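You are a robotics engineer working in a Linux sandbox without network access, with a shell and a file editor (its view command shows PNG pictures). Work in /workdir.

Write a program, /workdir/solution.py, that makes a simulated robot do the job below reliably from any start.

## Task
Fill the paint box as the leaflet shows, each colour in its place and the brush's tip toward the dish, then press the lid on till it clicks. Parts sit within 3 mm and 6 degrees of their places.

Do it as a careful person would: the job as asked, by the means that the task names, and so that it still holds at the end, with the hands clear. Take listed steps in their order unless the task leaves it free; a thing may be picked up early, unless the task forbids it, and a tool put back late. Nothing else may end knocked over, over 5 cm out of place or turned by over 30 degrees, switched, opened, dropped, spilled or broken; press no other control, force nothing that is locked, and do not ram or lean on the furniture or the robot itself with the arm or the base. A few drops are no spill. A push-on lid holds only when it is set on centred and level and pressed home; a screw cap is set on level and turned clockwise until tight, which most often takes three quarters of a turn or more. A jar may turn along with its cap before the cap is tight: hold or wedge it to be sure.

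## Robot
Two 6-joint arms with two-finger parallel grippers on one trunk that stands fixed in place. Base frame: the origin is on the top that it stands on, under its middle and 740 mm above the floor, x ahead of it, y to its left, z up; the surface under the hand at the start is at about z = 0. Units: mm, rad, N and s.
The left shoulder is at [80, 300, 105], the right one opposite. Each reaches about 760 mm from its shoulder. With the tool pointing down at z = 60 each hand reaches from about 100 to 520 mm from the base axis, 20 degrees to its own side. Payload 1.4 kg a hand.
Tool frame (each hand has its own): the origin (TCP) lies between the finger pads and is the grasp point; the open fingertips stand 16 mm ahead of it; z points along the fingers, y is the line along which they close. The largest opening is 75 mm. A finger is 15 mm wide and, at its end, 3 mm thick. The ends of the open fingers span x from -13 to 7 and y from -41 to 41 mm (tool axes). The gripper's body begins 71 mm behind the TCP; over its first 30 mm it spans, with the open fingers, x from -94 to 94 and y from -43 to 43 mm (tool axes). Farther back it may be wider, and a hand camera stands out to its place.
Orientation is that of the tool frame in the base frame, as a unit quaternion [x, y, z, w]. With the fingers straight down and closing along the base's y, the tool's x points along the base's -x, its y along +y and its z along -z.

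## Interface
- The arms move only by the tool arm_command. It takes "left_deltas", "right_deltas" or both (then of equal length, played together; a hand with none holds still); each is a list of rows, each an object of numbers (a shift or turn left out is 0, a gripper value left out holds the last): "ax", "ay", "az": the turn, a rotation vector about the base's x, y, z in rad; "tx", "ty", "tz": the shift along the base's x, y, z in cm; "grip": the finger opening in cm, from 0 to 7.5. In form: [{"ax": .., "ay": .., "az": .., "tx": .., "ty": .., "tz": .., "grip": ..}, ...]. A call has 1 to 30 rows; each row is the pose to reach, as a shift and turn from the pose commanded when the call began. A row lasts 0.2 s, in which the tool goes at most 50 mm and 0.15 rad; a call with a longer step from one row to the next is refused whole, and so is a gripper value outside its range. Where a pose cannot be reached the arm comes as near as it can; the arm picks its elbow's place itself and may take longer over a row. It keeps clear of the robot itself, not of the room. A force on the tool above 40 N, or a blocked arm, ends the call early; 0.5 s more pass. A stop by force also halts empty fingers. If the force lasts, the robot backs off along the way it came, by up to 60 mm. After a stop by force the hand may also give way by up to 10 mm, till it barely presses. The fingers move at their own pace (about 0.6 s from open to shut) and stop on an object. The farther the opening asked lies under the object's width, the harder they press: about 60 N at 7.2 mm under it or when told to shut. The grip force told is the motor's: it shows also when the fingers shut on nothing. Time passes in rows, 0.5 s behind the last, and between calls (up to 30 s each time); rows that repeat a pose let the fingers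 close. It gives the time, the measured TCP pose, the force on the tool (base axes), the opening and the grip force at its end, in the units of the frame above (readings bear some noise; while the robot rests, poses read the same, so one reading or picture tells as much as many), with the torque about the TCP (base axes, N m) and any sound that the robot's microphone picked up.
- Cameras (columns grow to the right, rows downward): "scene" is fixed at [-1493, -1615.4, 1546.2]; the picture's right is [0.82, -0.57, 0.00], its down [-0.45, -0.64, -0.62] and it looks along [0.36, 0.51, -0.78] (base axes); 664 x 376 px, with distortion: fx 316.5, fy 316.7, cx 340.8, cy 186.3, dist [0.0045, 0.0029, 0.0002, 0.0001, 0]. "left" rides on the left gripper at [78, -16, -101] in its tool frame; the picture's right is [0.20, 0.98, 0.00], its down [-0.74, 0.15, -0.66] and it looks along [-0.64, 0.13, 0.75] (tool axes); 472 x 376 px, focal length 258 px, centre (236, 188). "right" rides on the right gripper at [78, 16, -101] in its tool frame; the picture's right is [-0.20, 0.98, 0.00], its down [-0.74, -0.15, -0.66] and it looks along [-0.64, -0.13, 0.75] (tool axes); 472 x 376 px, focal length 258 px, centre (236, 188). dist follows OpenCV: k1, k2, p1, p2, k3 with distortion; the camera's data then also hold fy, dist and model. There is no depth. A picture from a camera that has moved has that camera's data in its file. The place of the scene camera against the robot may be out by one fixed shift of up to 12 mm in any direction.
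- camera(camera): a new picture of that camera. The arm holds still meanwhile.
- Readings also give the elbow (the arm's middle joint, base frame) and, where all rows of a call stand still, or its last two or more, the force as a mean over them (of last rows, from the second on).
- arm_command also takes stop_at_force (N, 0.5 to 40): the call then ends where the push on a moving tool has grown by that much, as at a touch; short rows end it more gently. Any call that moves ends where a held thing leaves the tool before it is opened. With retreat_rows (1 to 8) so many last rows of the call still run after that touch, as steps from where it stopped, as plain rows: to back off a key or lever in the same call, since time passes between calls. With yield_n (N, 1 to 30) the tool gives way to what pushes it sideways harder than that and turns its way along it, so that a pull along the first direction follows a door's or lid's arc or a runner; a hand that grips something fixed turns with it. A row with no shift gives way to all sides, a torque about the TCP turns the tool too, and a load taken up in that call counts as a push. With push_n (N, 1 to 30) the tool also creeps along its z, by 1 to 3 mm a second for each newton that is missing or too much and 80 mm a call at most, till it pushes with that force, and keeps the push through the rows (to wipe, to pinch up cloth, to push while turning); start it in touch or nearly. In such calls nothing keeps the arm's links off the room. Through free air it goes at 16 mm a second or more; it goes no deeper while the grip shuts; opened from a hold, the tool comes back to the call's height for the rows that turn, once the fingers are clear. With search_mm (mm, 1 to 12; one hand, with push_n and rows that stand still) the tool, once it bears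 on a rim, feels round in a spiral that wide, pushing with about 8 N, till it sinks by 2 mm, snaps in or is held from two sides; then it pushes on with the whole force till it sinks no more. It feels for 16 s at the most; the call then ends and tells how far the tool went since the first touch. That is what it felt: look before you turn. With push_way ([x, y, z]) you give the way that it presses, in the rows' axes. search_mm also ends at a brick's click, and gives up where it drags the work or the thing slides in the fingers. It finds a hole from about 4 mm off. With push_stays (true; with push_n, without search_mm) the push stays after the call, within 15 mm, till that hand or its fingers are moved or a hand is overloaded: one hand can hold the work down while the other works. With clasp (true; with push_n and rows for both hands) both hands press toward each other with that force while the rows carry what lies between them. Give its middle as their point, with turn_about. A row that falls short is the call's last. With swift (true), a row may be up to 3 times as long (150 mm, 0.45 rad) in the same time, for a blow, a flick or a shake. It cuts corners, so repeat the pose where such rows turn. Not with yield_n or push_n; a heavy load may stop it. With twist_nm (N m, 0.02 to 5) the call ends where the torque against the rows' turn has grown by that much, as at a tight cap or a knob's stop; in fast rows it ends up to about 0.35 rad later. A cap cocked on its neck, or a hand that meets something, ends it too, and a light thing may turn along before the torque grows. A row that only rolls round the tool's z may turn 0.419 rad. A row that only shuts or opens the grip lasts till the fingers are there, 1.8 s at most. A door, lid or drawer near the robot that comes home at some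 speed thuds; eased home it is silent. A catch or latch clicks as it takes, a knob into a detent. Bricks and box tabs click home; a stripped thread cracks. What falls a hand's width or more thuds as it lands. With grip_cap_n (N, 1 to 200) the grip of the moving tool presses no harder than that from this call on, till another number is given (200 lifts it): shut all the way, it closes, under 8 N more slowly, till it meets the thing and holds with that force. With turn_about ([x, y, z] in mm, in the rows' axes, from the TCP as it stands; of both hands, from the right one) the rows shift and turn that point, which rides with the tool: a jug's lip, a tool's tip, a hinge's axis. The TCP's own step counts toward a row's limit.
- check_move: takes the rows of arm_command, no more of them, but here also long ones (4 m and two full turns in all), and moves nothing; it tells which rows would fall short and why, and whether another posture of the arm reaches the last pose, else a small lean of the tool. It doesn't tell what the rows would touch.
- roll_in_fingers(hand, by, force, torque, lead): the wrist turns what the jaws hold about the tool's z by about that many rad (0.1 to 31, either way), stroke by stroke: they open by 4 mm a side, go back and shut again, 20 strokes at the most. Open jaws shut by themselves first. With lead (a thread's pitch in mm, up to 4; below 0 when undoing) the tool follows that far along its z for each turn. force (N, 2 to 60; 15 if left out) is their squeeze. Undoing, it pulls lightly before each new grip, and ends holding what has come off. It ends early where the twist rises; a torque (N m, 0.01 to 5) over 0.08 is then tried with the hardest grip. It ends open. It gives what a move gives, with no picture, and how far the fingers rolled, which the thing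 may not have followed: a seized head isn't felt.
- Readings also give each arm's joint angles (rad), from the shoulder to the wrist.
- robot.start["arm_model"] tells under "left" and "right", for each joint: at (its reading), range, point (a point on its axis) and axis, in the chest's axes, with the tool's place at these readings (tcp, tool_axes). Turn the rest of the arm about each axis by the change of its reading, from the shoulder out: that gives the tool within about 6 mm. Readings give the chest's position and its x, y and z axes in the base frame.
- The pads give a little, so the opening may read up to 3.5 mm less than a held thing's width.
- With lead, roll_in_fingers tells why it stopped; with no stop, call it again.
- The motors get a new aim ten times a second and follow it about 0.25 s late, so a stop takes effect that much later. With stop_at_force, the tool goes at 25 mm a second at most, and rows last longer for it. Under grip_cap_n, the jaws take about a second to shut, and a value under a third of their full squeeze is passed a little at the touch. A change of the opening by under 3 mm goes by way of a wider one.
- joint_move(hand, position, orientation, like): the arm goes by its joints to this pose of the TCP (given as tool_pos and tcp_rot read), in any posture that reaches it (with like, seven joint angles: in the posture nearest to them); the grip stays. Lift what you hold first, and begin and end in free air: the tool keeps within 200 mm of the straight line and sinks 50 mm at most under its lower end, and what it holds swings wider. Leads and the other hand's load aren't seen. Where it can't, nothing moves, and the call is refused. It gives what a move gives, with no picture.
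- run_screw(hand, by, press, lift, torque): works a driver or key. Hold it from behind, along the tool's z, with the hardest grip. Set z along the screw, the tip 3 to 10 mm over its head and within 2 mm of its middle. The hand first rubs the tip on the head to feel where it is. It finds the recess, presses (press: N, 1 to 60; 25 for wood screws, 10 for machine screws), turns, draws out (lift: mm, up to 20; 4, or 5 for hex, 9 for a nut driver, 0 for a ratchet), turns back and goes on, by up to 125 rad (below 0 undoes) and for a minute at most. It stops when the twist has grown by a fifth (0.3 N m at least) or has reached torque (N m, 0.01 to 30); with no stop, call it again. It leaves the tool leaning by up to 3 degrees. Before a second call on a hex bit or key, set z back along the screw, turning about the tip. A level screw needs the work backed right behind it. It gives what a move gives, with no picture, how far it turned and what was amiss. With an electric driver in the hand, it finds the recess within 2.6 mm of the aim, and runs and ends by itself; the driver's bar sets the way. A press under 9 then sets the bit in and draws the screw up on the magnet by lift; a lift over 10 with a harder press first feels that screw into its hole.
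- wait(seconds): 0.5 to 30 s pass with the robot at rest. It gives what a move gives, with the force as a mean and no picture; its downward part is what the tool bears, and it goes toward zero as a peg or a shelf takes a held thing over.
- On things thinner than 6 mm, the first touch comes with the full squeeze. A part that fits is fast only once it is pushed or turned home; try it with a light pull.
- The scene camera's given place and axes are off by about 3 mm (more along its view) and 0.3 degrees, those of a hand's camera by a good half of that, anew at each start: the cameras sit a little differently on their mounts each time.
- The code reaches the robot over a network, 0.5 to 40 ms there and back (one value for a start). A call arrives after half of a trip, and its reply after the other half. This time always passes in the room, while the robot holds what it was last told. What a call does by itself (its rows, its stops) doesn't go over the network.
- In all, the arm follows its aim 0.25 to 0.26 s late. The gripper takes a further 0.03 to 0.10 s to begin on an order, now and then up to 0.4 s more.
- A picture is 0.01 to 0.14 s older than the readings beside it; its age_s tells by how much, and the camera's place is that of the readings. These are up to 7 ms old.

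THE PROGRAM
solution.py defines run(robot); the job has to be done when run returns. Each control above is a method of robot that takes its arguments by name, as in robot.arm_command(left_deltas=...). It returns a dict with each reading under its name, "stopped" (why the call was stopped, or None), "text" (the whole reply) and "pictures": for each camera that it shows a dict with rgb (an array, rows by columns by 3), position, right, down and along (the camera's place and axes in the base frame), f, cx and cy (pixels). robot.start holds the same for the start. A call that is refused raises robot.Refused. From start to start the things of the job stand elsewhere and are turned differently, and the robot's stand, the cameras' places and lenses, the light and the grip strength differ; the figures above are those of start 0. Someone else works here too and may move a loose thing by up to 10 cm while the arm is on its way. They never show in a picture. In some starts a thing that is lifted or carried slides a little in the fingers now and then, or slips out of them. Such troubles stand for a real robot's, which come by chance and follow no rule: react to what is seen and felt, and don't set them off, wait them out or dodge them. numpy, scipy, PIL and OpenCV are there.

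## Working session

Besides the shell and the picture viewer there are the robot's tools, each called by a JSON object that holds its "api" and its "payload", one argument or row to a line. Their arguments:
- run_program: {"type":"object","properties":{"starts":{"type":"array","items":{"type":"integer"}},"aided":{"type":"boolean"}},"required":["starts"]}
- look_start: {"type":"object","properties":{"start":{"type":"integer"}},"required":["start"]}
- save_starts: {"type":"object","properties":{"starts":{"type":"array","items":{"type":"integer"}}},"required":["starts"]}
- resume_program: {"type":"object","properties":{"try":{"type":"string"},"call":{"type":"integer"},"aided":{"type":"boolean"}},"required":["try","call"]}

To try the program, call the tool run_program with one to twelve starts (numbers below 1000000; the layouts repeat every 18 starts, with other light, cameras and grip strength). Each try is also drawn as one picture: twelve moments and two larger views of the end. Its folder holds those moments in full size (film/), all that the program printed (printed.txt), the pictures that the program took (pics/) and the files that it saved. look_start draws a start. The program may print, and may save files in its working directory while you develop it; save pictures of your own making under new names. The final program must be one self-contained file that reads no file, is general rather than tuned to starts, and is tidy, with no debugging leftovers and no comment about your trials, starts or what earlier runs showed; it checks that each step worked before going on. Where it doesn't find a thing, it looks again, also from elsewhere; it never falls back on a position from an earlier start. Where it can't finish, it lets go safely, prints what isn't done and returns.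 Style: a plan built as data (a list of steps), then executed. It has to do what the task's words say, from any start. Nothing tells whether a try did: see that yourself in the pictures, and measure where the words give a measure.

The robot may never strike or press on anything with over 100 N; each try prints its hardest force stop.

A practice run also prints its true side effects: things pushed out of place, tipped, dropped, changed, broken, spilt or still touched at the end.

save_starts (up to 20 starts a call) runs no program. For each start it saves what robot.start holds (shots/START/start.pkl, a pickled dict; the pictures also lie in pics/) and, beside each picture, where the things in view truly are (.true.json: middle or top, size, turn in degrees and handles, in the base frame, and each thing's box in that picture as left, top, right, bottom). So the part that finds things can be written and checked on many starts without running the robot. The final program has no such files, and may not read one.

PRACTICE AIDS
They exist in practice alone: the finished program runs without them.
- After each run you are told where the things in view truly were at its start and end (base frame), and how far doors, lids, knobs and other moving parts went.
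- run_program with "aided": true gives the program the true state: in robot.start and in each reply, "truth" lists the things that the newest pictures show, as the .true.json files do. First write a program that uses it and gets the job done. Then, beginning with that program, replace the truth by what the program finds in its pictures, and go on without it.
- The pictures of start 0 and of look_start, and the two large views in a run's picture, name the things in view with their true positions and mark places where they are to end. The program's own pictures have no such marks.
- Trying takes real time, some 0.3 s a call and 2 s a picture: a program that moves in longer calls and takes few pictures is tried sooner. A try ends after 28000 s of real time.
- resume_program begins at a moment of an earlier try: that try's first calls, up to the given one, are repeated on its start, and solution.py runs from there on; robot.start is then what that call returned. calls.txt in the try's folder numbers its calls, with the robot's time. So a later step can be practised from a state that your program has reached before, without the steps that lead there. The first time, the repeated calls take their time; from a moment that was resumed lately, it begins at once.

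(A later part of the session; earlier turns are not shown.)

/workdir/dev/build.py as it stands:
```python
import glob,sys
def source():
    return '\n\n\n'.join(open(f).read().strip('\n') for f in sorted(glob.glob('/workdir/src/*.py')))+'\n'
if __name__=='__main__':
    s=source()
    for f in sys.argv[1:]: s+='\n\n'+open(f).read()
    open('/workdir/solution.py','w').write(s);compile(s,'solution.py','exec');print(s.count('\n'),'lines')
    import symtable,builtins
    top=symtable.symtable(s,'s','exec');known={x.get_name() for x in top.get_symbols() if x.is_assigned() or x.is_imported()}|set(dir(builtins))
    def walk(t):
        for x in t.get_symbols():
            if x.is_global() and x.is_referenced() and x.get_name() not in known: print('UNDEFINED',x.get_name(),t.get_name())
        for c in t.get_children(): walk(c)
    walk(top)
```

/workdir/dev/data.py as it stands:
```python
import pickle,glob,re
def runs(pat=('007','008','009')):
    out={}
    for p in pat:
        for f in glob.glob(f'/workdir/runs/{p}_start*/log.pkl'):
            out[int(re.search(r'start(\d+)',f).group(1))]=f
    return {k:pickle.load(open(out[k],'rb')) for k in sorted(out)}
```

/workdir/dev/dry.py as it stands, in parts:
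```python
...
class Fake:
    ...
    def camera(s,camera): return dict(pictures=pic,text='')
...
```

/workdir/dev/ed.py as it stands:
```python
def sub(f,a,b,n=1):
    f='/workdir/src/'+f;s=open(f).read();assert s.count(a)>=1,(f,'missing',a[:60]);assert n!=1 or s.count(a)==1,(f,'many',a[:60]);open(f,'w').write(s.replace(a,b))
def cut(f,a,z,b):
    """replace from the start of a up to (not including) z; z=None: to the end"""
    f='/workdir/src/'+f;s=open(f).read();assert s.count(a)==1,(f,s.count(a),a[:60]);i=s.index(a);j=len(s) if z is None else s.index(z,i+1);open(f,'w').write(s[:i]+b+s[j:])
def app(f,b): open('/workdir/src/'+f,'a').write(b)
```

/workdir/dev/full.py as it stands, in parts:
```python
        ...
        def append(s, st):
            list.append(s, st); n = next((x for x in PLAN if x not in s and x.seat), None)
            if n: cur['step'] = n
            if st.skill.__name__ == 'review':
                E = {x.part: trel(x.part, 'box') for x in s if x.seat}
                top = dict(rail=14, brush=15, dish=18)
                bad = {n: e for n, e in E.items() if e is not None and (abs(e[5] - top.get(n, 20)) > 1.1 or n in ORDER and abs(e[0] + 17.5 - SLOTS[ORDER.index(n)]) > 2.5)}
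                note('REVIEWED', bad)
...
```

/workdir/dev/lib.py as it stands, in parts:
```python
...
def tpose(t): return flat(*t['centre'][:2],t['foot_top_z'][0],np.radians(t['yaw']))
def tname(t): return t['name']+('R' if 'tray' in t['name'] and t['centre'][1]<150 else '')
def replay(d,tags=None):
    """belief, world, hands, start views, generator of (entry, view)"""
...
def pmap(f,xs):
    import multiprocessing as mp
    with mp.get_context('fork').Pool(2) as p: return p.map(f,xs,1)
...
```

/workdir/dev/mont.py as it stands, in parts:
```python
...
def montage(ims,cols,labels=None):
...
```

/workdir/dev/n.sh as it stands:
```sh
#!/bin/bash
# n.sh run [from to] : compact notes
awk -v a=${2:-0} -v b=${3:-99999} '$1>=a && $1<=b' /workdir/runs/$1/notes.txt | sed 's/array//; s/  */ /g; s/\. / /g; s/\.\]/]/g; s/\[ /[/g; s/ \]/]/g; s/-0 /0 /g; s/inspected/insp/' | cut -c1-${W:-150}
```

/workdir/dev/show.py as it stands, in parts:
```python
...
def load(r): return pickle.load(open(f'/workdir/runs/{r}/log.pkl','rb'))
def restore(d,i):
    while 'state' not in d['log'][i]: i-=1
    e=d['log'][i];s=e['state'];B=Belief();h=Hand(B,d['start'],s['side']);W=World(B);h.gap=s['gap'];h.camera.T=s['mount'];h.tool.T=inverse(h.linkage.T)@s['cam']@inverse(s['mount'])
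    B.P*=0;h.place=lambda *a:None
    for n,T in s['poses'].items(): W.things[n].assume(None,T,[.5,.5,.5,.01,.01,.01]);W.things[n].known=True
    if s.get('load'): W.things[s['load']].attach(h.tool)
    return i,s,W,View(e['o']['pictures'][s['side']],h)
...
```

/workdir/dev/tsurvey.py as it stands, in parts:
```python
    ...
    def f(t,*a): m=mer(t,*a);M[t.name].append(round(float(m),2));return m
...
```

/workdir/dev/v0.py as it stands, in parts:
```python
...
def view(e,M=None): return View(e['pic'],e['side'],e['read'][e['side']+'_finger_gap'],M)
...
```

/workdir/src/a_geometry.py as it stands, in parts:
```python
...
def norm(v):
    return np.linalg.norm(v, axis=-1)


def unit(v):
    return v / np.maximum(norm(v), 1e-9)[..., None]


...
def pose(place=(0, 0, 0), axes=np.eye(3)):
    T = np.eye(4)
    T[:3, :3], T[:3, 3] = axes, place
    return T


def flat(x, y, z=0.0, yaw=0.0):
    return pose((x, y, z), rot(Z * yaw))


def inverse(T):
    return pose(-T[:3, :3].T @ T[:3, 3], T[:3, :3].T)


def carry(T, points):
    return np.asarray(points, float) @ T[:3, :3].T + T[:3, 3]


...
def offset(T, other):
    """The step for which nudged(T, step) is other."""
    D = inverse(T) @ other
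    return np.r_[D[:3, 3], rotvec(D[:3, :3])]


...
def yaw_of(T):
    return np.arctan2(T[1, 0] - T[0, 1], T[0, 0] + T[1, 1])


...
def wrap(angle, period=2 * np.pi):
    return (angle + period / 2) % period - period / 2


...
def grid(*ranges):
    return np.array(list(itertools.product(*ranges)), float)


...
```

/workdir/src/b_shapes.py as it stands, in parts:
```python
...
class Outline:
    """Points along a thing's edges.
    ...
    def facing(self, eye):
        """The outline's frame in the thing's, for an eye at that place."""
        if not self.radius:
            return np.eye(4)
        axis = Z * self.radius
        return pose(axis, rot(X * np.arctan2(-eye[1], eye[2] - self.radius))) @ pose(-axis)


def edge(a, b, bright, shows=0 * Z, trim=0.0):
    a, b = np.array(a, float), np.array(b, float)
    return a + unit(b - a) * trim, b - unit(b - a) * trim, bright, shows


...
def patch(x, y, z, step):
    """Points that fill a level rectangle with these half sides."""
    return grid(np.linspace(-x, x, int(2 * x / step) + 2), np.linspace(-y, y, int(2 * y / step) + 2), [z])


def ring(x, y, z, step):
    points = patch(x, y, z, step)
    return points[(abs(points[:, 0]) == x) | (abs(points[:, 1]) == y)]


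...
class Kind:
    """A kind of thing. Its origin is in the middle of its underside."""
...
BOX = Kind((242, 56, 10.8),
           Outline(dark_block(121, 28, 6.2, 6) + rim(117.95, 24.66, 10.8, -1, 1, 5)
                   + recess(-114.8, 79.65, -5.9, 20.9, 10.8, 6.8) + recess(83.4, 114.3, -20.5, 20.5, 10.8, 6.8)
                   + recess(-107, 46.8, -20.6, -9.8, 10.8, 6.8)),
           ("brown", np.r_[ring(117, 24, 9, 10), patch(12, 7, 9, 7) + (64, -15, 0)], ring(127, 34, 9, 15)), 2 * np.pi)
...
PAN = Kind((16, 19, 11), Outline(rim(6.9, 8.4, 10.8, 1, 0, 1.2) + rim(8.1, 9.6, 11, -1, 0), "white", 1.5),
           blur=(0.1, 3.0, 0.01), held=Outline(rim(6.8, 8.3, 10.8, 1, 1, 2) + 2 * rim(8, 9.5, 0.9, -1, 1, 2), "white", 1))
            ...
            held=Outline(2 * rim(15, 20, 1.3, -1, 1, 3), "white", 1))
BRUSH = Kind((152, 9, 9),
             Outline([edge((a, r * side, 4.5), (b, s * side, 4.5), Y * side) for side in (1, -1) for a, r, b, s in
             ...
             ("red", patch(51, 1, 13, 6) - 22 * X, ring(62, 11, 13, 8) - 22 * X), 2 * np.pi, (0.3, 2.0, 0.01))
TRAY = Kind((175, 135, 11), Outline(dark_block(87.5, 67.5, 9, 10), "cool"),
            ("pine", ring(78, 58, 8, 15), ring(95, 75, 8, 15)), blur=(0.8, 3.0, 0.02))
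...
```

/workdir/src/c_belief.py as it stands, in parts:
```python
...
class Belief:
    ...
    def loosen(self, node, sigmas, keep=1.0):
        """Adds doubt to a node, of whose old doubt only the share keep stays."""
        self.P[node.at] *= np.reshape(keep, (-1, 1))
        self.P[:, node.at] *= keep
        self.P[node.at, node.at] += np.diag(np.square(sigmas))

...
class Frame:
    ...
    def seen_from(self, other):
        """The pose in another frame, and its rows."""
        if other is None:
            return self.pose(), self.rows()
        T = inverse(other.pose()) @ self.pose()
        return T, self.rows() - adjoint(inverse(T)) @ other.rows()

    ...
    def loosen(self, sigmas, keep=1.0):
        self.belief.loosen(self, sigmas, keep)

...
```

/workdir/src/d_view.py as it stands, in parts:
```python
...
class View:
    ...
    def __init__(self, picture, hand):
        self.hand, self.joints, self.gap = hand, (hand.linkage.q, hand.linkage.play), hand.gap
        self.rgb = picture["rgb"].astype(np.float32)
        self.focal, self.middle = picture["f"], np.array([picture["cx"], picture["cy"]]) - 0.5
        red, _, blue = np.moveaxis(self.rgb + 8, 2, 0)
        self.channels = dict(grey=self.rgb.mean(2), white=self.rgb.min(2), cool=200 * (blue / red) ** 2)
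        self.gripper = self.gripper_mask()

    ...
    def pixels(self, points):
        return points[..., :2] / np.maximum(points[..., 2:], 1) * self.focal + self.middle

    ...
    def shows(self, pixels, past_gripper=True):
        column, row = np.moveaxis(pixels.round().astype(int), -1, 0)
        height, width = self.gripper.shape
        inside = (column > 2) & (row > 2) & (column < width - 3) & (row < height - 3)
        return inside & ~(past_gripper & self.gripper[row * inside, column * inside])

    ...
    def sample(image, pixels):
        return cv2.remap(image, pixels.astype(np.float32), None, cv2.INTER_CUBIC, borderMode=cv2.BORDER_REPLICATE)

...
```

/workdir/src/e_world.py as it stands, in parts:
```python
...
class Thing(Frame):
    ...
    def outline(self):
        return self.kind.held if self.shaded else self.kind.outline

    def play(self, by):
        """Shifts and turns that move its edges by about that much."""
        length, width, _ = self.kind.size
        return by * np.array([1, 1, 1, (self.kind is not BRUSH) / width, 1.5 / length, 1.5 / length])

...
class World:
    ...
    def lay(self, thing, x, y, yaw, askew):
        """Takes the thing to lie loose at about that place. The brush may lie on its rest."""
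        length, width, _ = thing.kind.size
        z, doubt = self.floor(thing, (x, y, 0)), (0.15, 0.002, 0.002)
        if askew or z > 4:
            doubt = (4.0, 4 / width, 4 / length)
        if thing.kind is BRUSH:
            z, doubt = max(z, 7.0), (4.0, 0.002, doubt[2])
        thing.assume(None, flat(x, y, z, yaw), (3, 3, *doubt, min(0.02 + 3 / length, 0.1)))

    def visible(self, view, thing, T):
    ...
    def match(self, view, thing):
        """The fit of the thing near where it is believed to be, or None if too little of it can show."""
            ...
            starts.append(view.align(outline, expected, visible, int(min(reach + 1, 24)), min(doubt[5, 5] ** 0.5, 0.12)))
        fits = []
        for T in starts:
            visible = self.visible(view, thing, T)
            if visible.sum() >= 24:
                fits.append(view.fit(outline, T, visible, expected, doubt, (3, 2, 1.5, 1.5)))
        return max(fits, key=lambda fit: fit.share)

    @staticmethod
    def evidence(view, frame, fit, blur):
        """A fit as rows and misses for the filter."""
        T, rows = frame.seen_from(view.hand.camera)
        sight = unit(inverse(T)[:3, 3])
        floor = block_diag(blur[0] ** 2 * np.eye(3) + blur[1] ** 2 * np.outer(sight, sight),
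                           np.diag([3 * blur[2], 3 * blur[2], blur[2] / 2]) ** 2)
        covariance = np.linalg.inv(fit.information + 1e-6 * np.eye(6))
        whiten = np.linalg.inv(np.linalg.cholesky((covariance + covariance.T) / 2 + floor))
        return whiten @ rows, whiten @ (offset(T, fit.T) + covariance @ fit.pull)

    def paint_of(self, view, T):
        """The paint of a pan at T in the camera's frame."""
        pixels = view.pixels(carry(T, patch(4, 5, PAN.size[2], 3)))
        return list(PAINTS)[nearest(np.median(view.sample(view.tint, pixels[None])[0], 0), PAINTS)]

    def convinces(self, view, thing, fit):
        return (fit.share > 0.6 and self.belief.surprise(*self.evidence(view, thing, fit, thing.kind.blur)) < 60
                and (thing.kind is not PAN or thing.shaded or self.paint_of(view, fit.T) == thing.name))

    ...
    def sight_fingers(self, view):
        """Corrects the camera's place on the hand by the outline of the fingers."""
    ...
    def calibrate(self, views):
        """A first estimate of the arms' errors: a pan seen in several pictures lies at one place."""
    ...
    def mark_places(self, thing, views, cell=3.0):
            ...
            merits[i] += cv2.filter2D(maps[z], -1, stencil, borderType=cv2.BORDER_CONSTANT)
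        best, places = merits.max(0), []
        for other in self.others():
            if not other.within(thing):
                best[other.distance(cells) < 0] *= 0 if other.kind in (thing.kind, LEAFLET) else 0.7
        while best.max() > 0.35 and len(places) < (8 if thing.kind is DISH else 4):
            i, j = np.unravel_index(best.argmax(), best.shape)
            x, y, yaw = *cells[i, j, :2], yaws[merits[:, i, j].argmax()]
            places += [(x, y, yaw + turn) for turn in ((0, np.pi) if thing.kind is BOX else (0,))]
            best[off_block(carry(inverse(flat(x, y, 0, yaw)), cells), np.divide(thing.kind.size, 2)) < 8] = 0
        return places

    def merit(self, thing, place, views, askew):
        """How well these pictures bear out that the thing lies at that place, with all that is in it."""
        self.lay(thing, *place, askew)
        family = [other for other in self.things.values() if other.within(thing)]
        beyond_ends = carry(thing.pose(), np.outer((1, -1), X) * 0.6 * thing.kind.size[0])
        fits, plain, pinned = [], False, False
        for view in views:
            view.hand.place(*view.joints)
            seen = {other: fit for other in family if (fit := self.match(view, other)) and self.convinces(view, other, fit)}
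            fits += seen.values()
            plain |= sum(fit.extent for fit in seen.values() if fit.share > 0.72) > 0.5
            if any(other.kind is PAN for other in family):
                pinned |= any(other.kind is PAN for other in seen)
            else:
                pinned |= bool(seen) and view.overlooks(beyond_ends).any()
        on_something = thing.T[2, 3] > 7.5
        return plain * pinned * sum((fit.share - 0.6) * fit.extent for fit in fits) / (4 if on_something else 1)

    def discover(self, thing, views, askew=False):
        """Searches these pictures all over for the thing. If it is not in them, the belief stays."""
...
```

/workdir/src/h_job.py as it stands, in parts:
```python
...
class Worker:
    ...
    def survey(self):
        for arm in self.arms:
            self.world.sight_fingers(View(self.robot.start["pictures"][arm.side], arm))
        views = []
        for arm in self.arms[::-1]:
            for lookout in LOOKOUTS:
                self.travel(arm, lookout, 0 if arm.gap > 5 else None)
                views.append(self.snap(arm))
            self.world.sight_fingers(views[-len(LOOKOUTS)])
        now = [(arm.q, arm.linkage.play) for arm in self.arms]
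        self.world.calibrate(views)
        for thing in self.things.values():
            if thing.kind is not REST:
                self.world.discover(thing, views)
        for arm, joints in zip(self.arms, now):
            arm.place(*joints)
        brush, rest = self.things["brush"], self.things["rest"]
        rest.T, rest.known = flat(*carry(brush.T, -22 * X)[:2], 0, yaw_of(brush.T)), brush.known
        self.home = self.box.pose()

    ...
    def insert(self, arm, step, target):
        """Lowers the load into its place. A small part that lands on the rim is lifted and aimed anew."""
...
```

```bash
cd /workdir && cat dev/lib.py; cat > dev/bview.py <<'E'
import sys;sys.path.insert(0,'/workdir/dev')
from show import *
ims=[];lab=[]
for a in sys.argv[1:]:
    if '_' in a: d=load(a);continue
    i,s,W,v=restore(d,int(a)-1);r,g,b=np.moveaxis(v.rgb+8,2,0)
    c=np.clip(200*g/r,0,255)
    ims+= [v.rgb[::-1,::-1,::-1].astype(np.uint8).copy(),np.dstack([c]*3)[::-1,::-1].astype(np.uint8).copy()];lab+=[str(i+1),'']
cv2.imwrite('/tmp/a.png',montage(ims,4,lab))
E
dev/n.sh 020_start14 | grep -A6 "pick brush" | cut -c1-110|head -8;  dev/n.sh 020_start13 | grep -A6 "pick brush" | cut -c1-110 | head -8
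```

```text
import os;os.environ['OMP_NUM_THREADS']='1';os.environ['OPENBLAS_NUM_THREADS']='1'
import sys,time;sys.path.insert(0,'/workdir/dev')
import build
_s=build.source();_f=f'/tmp/sol_{os.getpid()}.py';open(_f,'w').write(_s);exec(compile(_s,_f,'exec'))
from data import *
from mont import montage,plot
cv2.setNumThreads(1)
np.set_printoptions(precision=2,suppress=True,linewidth=180)
TRUE={'leaflet':'paint box leaflet','lid':'paint box lid','box':'paint box','rail':'pan rail','one tray':'paint pan tray','other tray':'paint pan trayR','brush':'paint brush','dish':'mixing dish',**{p:p+' paint pan' for p in PAINTS}}
def tpose(t): return flat(*t['centre'][:2],t['foot_top_z'][0],np.radians(t['yaw']))
def tname(t): return t['name']+('R' if 'tray' in t['name'] and t['centre'][1]<150 else '')
def replay(d,tags=None):
    """belief, world, hands, start views, generator of (entry, view)"""
    B=Belief();H={s:Hand(B,d['start'],s) for s in('left','right')};W=World(B)
    S=[View(d['start']['pictures'][s],H[s]) for s in H]
    def gen():
        n=0
        for e in d['log']:
            for m in d['mov'][n:e['nmov']]: H[m['side']].read(m['read'])
            n=e['nmov']
            if tags is None or e['tag'] in tags: yield e,View(e['pic'],H[e['side']])
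    return B,W,H,S,gen()
def canvas(v,k=2,g=.7):
    return cv2.resize((255*(v.rgb[...,::-1]/255)**g).astype(np.uint8),None,fx=k,fy=k,interpolation=cv2.INTER_CUBIC)
def dots(im,px,c,k=2,r=1):
    for p in px: cv2.circle(im,tuple(((p+.5)*k-.5).round().astype(int).tolist()),r,c,-1)
def pmap(f,xs):
    import multiprocessing as mp
    with mp.get_context('fork').Pool(2) as p: return p.map(f,xs,1)
def overlay(W,v,k=1,names=None):
    im=canvas(v,k)
    for n,t in W.things.items():
        if t.known and t.kind.outline and (names is None or n in names):
            T=t.seen_from(v.hand.camera)[0];vis=W.visible(v,t,T)
            if vis.any(): dots(im,v.trace(t.outline,T,vis)[1],(0,255,0),k,k//2)
    return im[::-1,::-1]
728 pick brush left direct cost 1.3 grasp 0.0 9 25.0 [444 309 9]
763 aimed BRB [0.4 0.7 6.1 0 -0.3 -0.1]
765 down BRB [-0.4 0.1 3 -0.3 0 -0.1] F 4.2 [-29 -15 8 0 1 18]
773 insp BRB (2.1, ([0.4, -0.4, 1.9, 0 , 0.2, 0])) [-29 -16 6 0 0 16]
778 pick dish right direct cost 0.7 grasp 0.7 40 56.0 [466 -171 -0]
818 aimed B-D [0.6 -0.3 6 0.2 -0.5 -0.1]
821 down B-- [-0.8 -0.2 0.7 0.9 0.2 0.1] F 4.7 [98 0 6 0 1 19]
924 pick brush left direct cost 2.7 grasp 0.7 9 25.0 [404 399 9]
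951 aimed B-B [1.8 1 5.9 0 -0.4 0.1]
953 down B-B [1 0.5 3.6 -0.3 0.2 0.1] F 9.4 [-28.7 -15.3 9 0 0 19]
961 insp BRB (inf, ([-0.2, 0.9, 4.6, 0 , 0.1, -1.2])) [-30.6 -14.7 6 0 0 15]
961 SETBACK the brush does not lie flat in its place
968 pick brush left direct cost 4.0 grasp 0.0 9 14.0 [235 209 11]
971 SETBACK the brush is not where it was
973 searching brush
```

```bash
cd /workdir && python3 dev/bview.py 020_start14 731 763 768 773 020_start13 927 951 956 961
```

```text
(no output)
```

View /tmp/a.png

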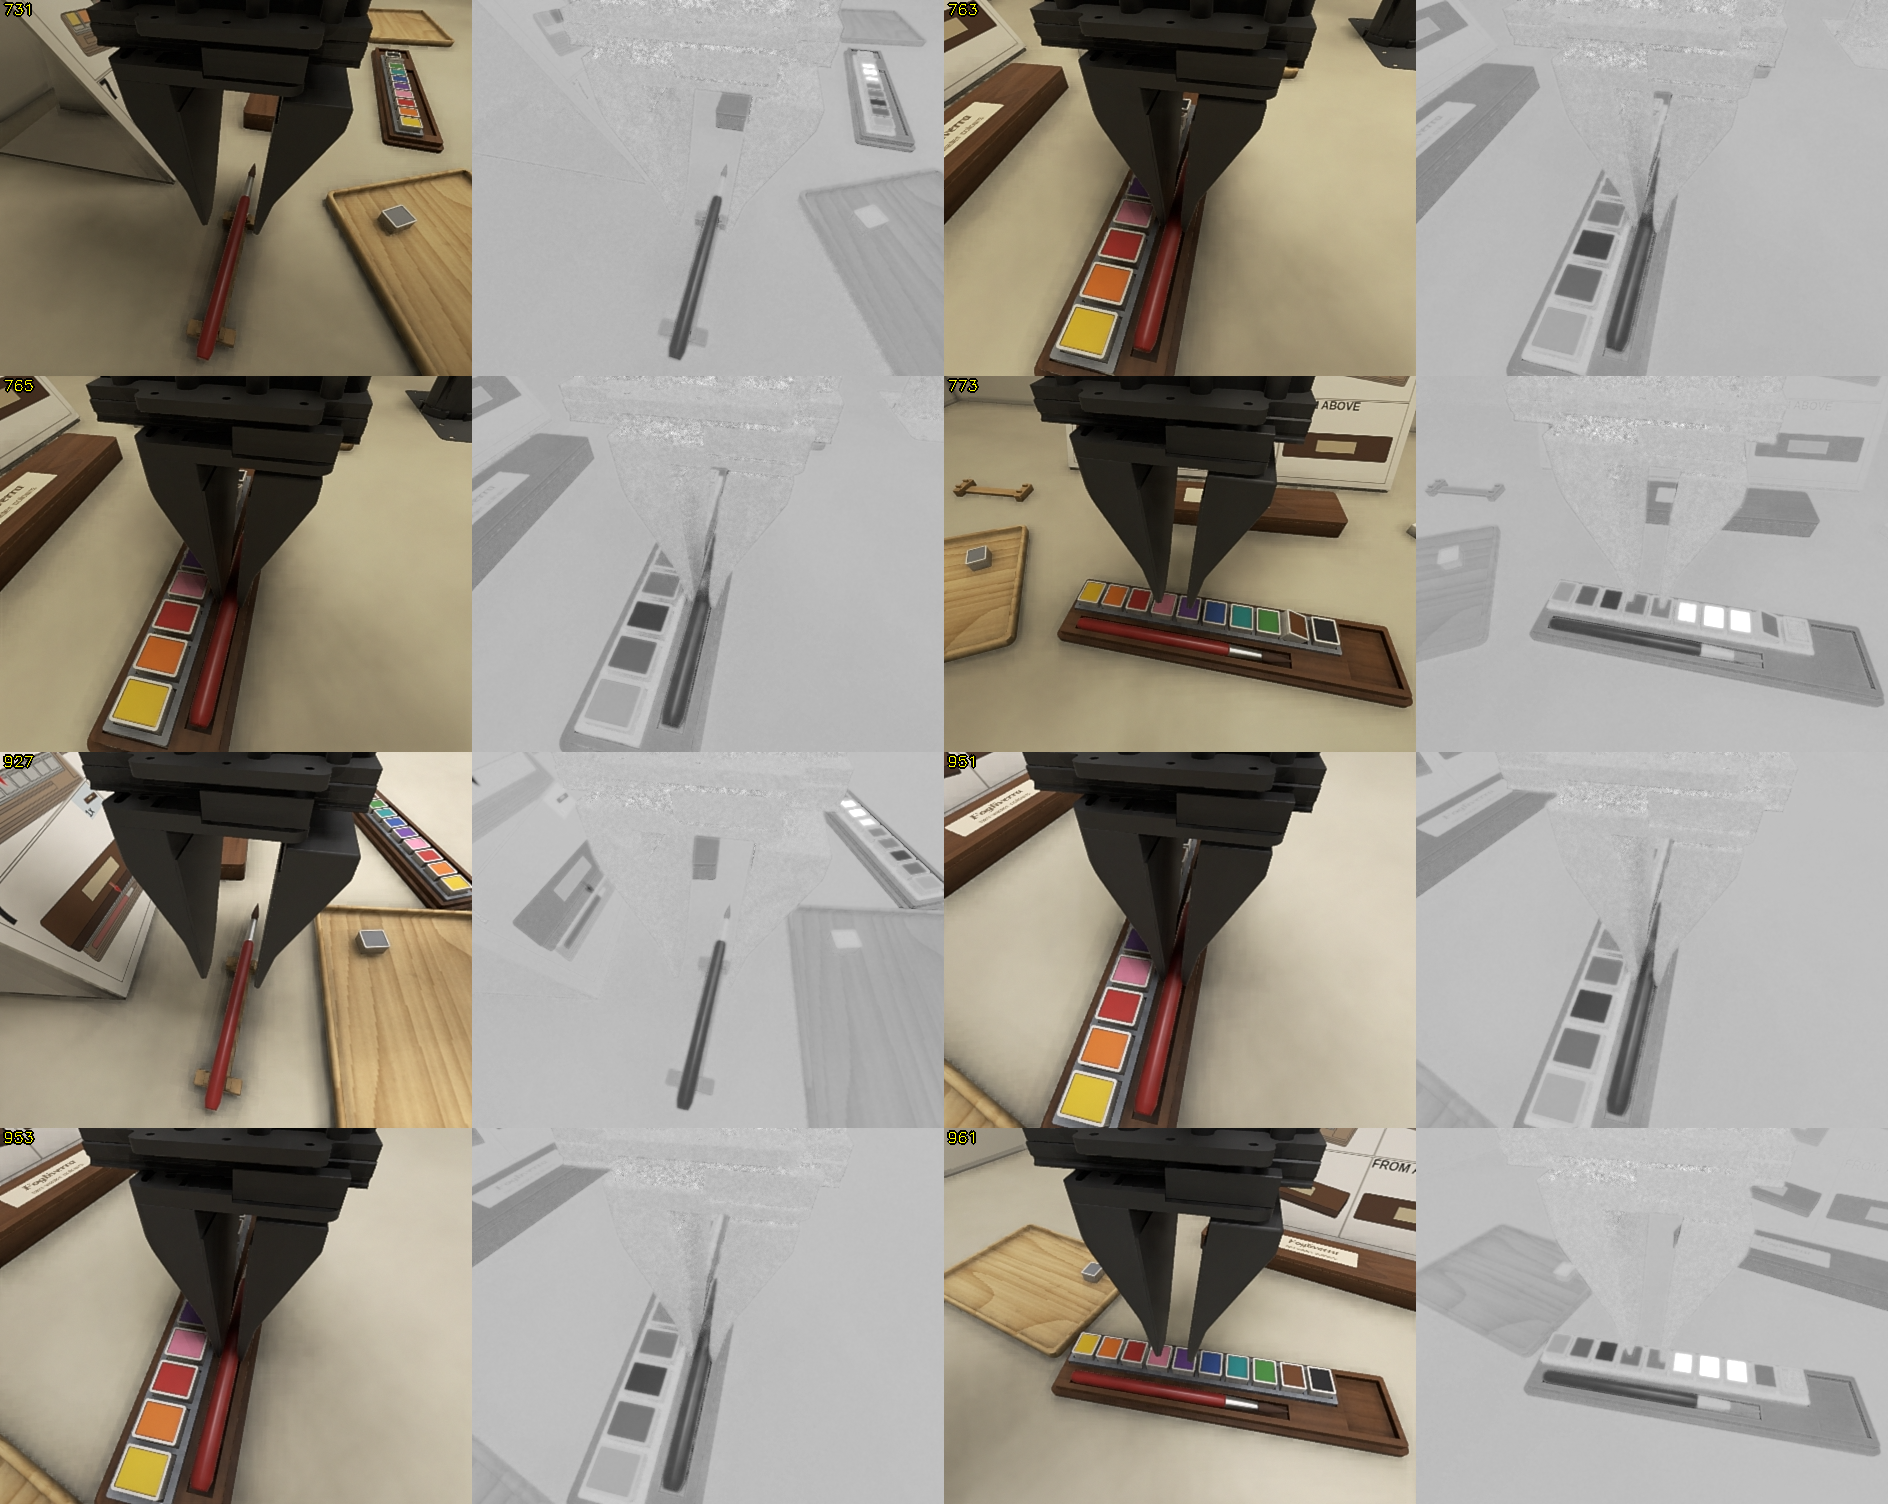

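```bash
cd /workdir && cat dev/tsurvey.py dev/data.py; cat > /tmp/e.py <<'E'
import sys;sys.path.insert(0,'/workdir/dev')
from ed import *
cut('b_shapes.py','BRUSH = Kind(','TRAY = Kind','''HANDLE = -22 * X  # the middle of the brush's handle
BRUSH = Kind((152, 9, 9),
             Outline([edge((-70, 4.1 * side, 4.5), (28, 4.1 * side, 4.5), Y * side) for side in (1, -1)]
                     + 4 * [edge((x, -1.2, z), (x, 1.2, z), X * side) for x, z, side in ((-77.3, 4.5, -1), (33.5, 7.5, 1))],
                     "unred", radius=4.5),
             ("red", patch(51, 1, 13, 6) + HANDLE, ring(62, 11, 13, 8) + HANDLE), 2 * np.pi, (0.3, 2.0, 0.01))
''')
sub('d_view.py','''        red, _, blue = np.moveaxis(self.rgb + 8, 2, 0)
        self.channels = dict(grey=self.rgb.mean(2), white=self.rgb.min(2), cool=200 * (blue / red) ** 2)
''','''        red, green, blue = np.moveaxis(self.rgb + 8, 2, 0)
        self.channels = dict(grey=self.rgb.mean(2), white=self.rgb.min(2), cool=200 * (blue / red) ** 2, unred=200 * green / red)
''')
E
python3 /tmp/e.py; cat > dev/bstrip.py <<'E'
# rectified strips of the brush, at its true pose relative to the believed box
import sys;sys.path.insert(0,'/workdir/dev')
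from show import *
ims=[];lab=[]
for a in sys.argv[1:]:
    if '_' in a: d=load(a);continue
    i,s,W,v=restore(d,int(a)-1);t=W.things['brush'];t.loosen(t.play(1.5));f=W.match(v,t)
    if not f: print(a,None);continue
    T=f.T;U=T@t.outline.facing(inverse(T)[:3,3])
    P=np.dstack(np.meshgrid(np.arange(-95,95,.2),np.arange(-10,10,.2),[4.5]))
    px=v.pixels(carry(U,P));im=np.clip(v.sample(v.rgb,px),0,255)[...,::-1].astype(np.uint8).copy();c=np.dstack([np.clip(v.sample(v.channels['unred'],px),0,255)]*3).astype(np.uint8)
    for m in (im,c):
        for p in t.outline.points: cv2.circle(m,(int((p[0]+95)*5),int((p[1]+10)*5)),1,(0,255,0),-1)
    ims+=[im,c];lab+=[f'{a} {f.share:.2f} {unit(inverse(T)[:3,3]).round(1)}',f'{offset(t.seen_from(v.hand.camera)[0],T)[:3].round(1)}']
cv2.imwrite('/tmp/a.png',montage(ims,2,lab))
E
python3 dev/bstrip.py 020_start14 731 733 763 769 773 020_start13 927 929 951 957 961 020_start2 1496 1558
```

```text
import sys;sys.path.insert(0,'/workdir/dev')
from lib import *
D=runs();LAY=pickle.load(open('/workdir/dev/lay.pkl','rb'))
def one(s):
    d=D[s];t0=time.time();B,W,H,S,G=replay(d,['over']);out=[]
    for v in S: W.sight_fingers(v)
    G=list(G);V=[v for e,v in G];W.calibrate(V);T=dict(LAY[s%18]);T.update({tname(t):t for e,v in G for t in e['truth']})
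    M={}
    del W.things['rest'];mer=W.merit
    def f(t,*a): m=mer(t,*a);M[t.name].append(round(float(m),2));return m
    W.merit=f
    for n,t in W.things.items(): M[n]=[1] if n=='leaflet' else [];W.discover(t,V)
    txt=str(getattr(W,'dbg','')[:2]);E=[]
    P=np.array([(t.T[:2,3],T[TRUE[n]]['centre'][:2]) for n,t in W.things.items() if t.known and t.kind is not TRAY and TRUE[n] in T])
    A=cv2.estimateAffinePartial2D(P[:,0].copy(),P[:,1].copy(),ransacReprojThreshold=12)[0];txt+=f' scale {norm(A[0,:2]):.3f}'
    for t in W.things.values(): t.T=flat(*(A@np.r_[t.T[:2,3],1]),t.T[2,3],yaw_of(t.T)+A[1,0])
    for n,t in W.things.items():
        if TRUE[n] not in T: continue
        if not t.known: txt+=f' MISS {n} {T[TRUE[n]]["centre"][:2]} {M[n]}';continue
        k=TRUE[n] if t.kind is not TRAY else 'paint pan tray'+'R'*int(t.T[1,3]<150)
        P=tpose(T[k]);e=norm(P[:3,3]-t.T[:3,3]);a=wrap(yaw_of(P)-yaw_of(t.T),t.kind.period);E.append(e)
        m=np.sort(M[n])[::-1]
        if e>8 or abs(a)>.12: txt+=f' BAD {n} {e:.0f} {a:.2f} {m}'
        elif m[0]<.15 or n!='leaflet' and len(m)>1 and m[1]>.6*m[0]: txt+=f' weak {n} {m[:2]}'
    print(s,len(V),f'{time.time()-t0:.0f}s med {np.median(E):.1f}',txt,flush=True)
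pmap(one,[int(a) for a in sys.argv[1:]] or list(D))
import pickle,glob,re
def runs(pat=('007','008','009')):
    out={}
    for p in pat:
        for f in glob.glob(f'/workdir/runs/{p}_start*/log.pkl'):
            out[int(re.search(r'start(\d+)',f).group(1))]=f
    return {k:pickle.load(open(out[k],'rb')) for k in sorted(out)}
```

View /tmp/a.png

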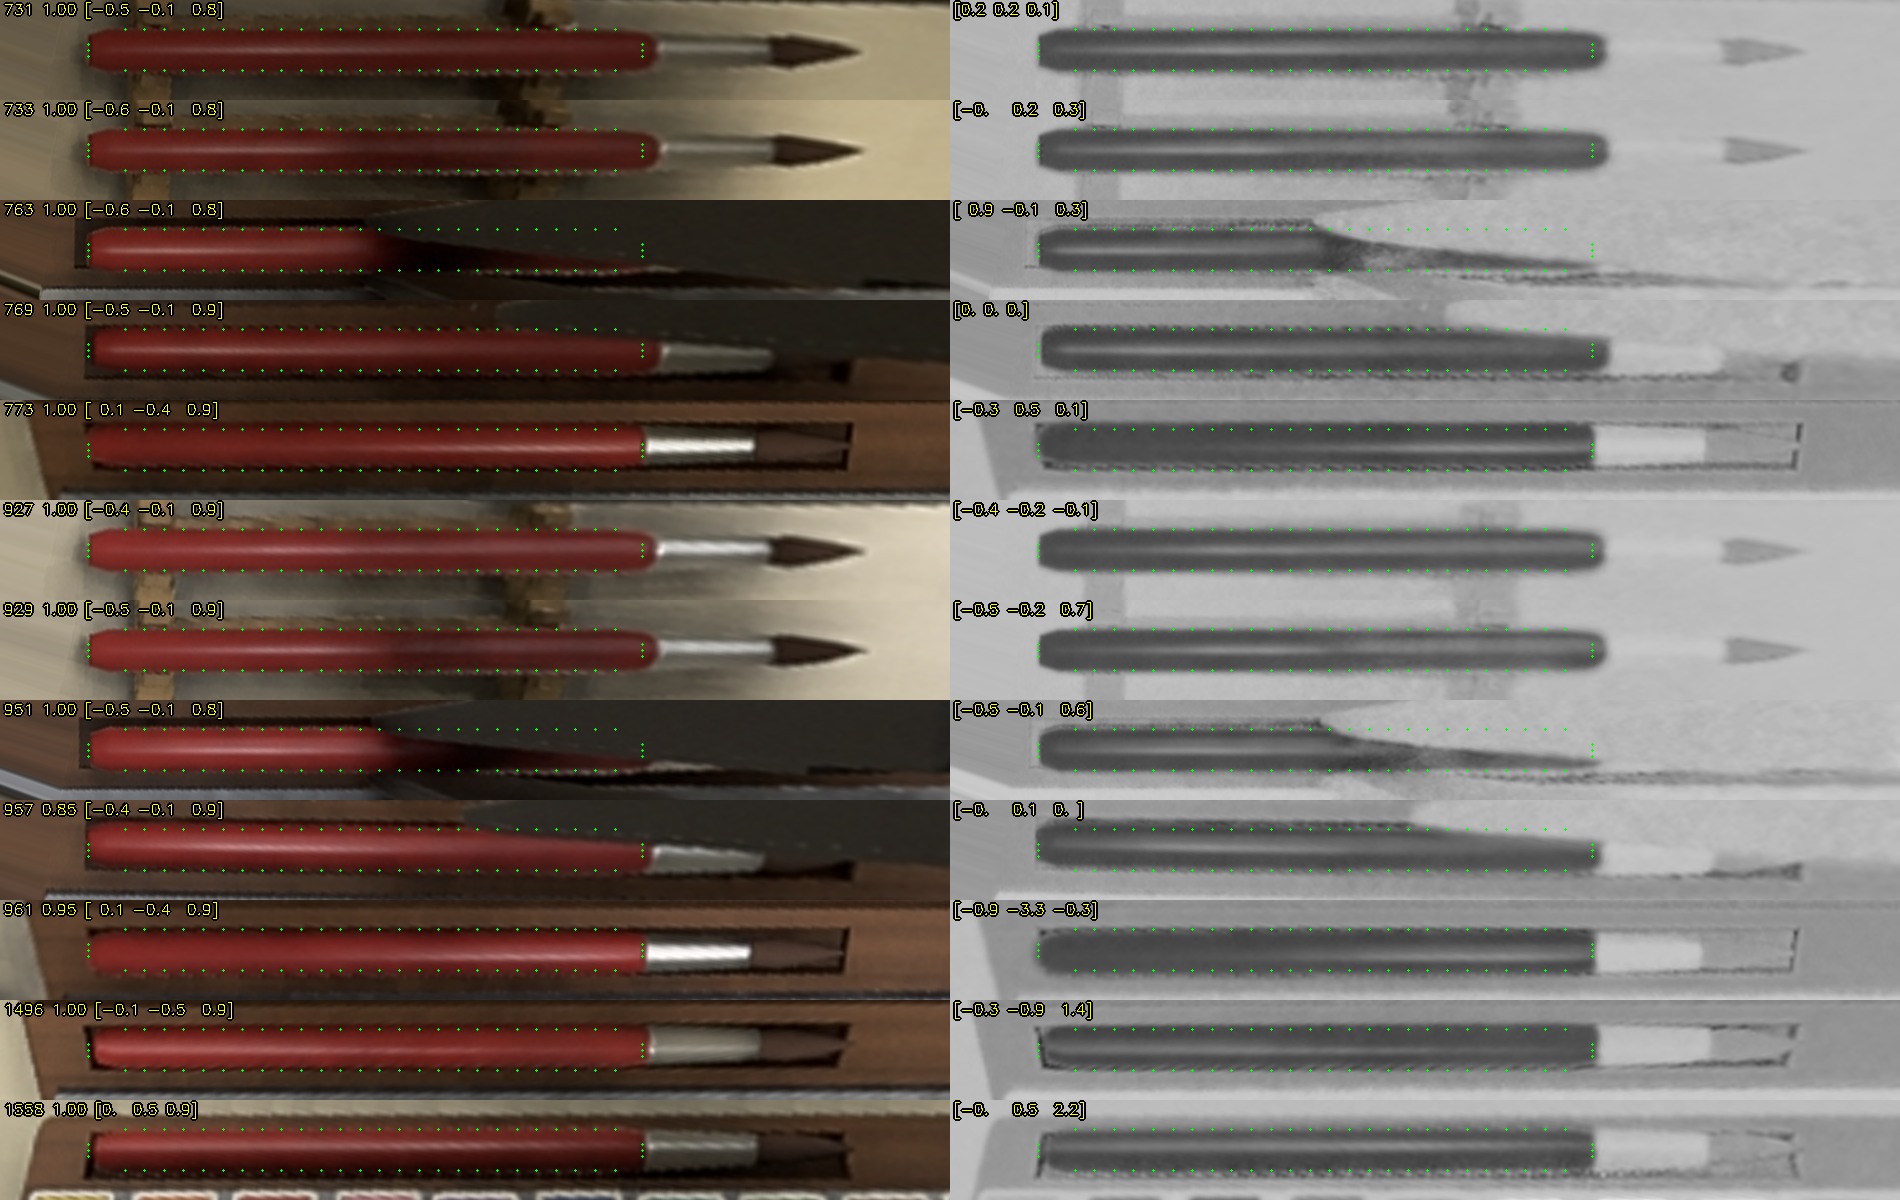

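```bash
cd /workdir && cat > /tmp/e.py <<'E'
import sys;sys.path.insert(0,'/workdir/dev')
from ed import *
sub('d_view.py','''cool=200 * (blue / red) ** 2, unred=200 * green / red)''','''cool=200 * (blue / red) ** 2,
                             unred=200 * ((green + 30) / (red + 30)) ** 2)''')
sub('e_world.py','''    def convinces(self''','''    @staticmethod
    def bristles(view, T):
        """How plainly a bright ferrule and a dark tip show on a brush at T in the camera's frame."""
        spots = grid((41, 45, 49, 61, 63, 65), (0, -6.5, 6.5), [4.5]).reshape(6, 3, 3)
        pixels = view.pixels(carry(T @ BRUSH.outline.facing(inverse(T)[:3, 3]), spots))
        ferrule, tip = np.log(abs(view.sample(view.channels["white"], pixels)) + 15).reshape(2, 3, 3).mean(1)
        slender = max(ferrule[0] - ferrule[1:].max(), tip[1:].min() - tip[0])
        return min(ferrule[0] - tip[0], slender) * view.shows(pixels).all()

    def convinces(self''')
sub('e_world.py','''            places += [(x, y, yaw + turn) for turn in ((0, np.pi) if thing.kind is BOX else (0,))]
''','''            places.append((x, y, yaw))
            if thing.kind in (BOX, BRUSH):  # their colours hardly tell one end from the other
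                places.append((*carry(flat(x, y, 0, yaw), 2 * HANDLE * (thing.kind is BRUSH))[:2], yaw + np.pi))
''')
sub('e_world.py','''            if any(other.kind is PAN for other in family):
''','''            if thing.kind is BRUSH:
                pinned |= bool(seen) and self.bristles(view, seen[thing].T) > 0.2
            elif any(other.kind is PAN for other in family):
''')
sub('h_job.py','carry(brush.T, -22 * X)','carry(brush.T, HANDLE)')
E
python3 /tmp/e.py; cat > dev/tbrush.py <<'E'
import sys;sys.path.insert(0,'/workdir/dev')
from lib import *
D=runs();LAY=pickle.load(open('/workdir/dev/lay.pkl','rb'))
def one(s):
    d=D[s];B,W,H,S,G=replay(d,['over'])
    for v in S: W.sight_fingers(v)
    G=list(G);V=[v for e,v in G];W.calibrate(V);T=dict(LAY[s%18]);T.update({tname(t):t for e,v in G for t in e['truth']})
    P=tpose(T['paint brush']);t=W.things['brush'];br=W.bristles;good=[];bad=[]
    def f(v,T):
        r=br(v,T);U=v.hand.camera.pose()@T
        (good if abs(wrap(yaw_of(U)-yaw_of(P)))<.3 and norm(U[:2,3]-P[:2,3])<25 else bad).append(round(float(r),2));return r
    W.bristles=f
    for n in ('leaflet','lid','box','brush'): W.discover(W.things[n],V)
    print(s,t.known,round(norm(P[:2,3]-t.T[:2,3])),round(wrap(yaw_of(P)-yaw_of(t.T)),2),sorted(set(good))[::-1][:6],'bad',max(bad,default=None),flush=True)
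pmap(one,[int(a) for a in sys.argv[1:]] or list(D))
E
python3 dev/tbrush.py
```

```text
0 True 5 -0.01 [0.96, 0.88, 0.84, 0.77] bad 0.0
1 True 5 -0.0 [1.11, 0.95, 0.85, 0.69] bad -0.0
2 True 9 -0.01 [1.14, 1.1, 0.89, 0.86, 0.74, 0.66] bad 0.05
3 True 13 -0.02 [1.27, 1.18, 1.0, 0.81, -0.0] bad 0.0
5 True 11 -0.02 [1.12, 0.97, 0.87, 0.74, 0.0] bad -0.0
4 True 10 -0.03 [0.95, 0.92, 0.83, 0.75, 0.73, 0.71] bad -0.0
7 True 6 0.01 [0.83, 0.82, 0.8, 0.76, 0.51] bad 0.16
8 True 1 0.02 [1.16, 1.02, 0.84, 0.75, 0.0] bad -0.01
9 True 3 0.02 [0.79, 0.7, 0.51, 0.0] bad 0.4
10 True 13 0.04 [0.92, 0.89, 0.83, 0.0] bad 0.01
11 True 9 -0.02 [1.09, 0.98, 0.88, 0.87, 0.8, 0.59] bad -0.0
12 True 15 0.03 [1.01, 0.92, 0.85, 0.84, 0.0] bad -0.0
13 True 28 -0.05 [] bad 0.97
14 True 4 -0.02 [1.24, 1.1, 0.89, 0.88, 0.83, 0.71] bad -0.0
15 True 7 0.02 [0.84, 0.83, 0.76, 0.66, 0.64, 0.61] bad 0.23
16 True 14 -0.01 [0.94, 0.75, 0.74, 0.6, 0.44, 0.35] bad 0.26
17 True 11 0.01 [0.88, 0.86, 0.71, 0.68, 0.65, 0.0] bad -0.0
18 True 4 -0.0 [1.04, 1.02, 0.93, 0.86, 0.8, 0.63] bad 0.0
19 True 4 -0.0 [1.01, 0.96, 0.9, 0.83, 0.76, 0.73] bad -0.0
```

```bash
cd /workdir && sed -i 's/seen\[thing\].T) > 0.2$/seen[thing].T) > 0.45/' src/e_world.py && FULL=1 K=2 python3 dev/show.py 020_start0 101 105 168 185
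```

```text
168 rail False (np.float64(0.75), np.float64(0.71), 'grey', array([ 3.3 ,  4.  ,  2.22, -0.01,  0.02,  0.02]))
185 rail False (np.float64(0.96), np.float64(0.71), 'grey', array([-0.64,  2.16,  2.94, -0.  ,  0.01, -0.01]))
```

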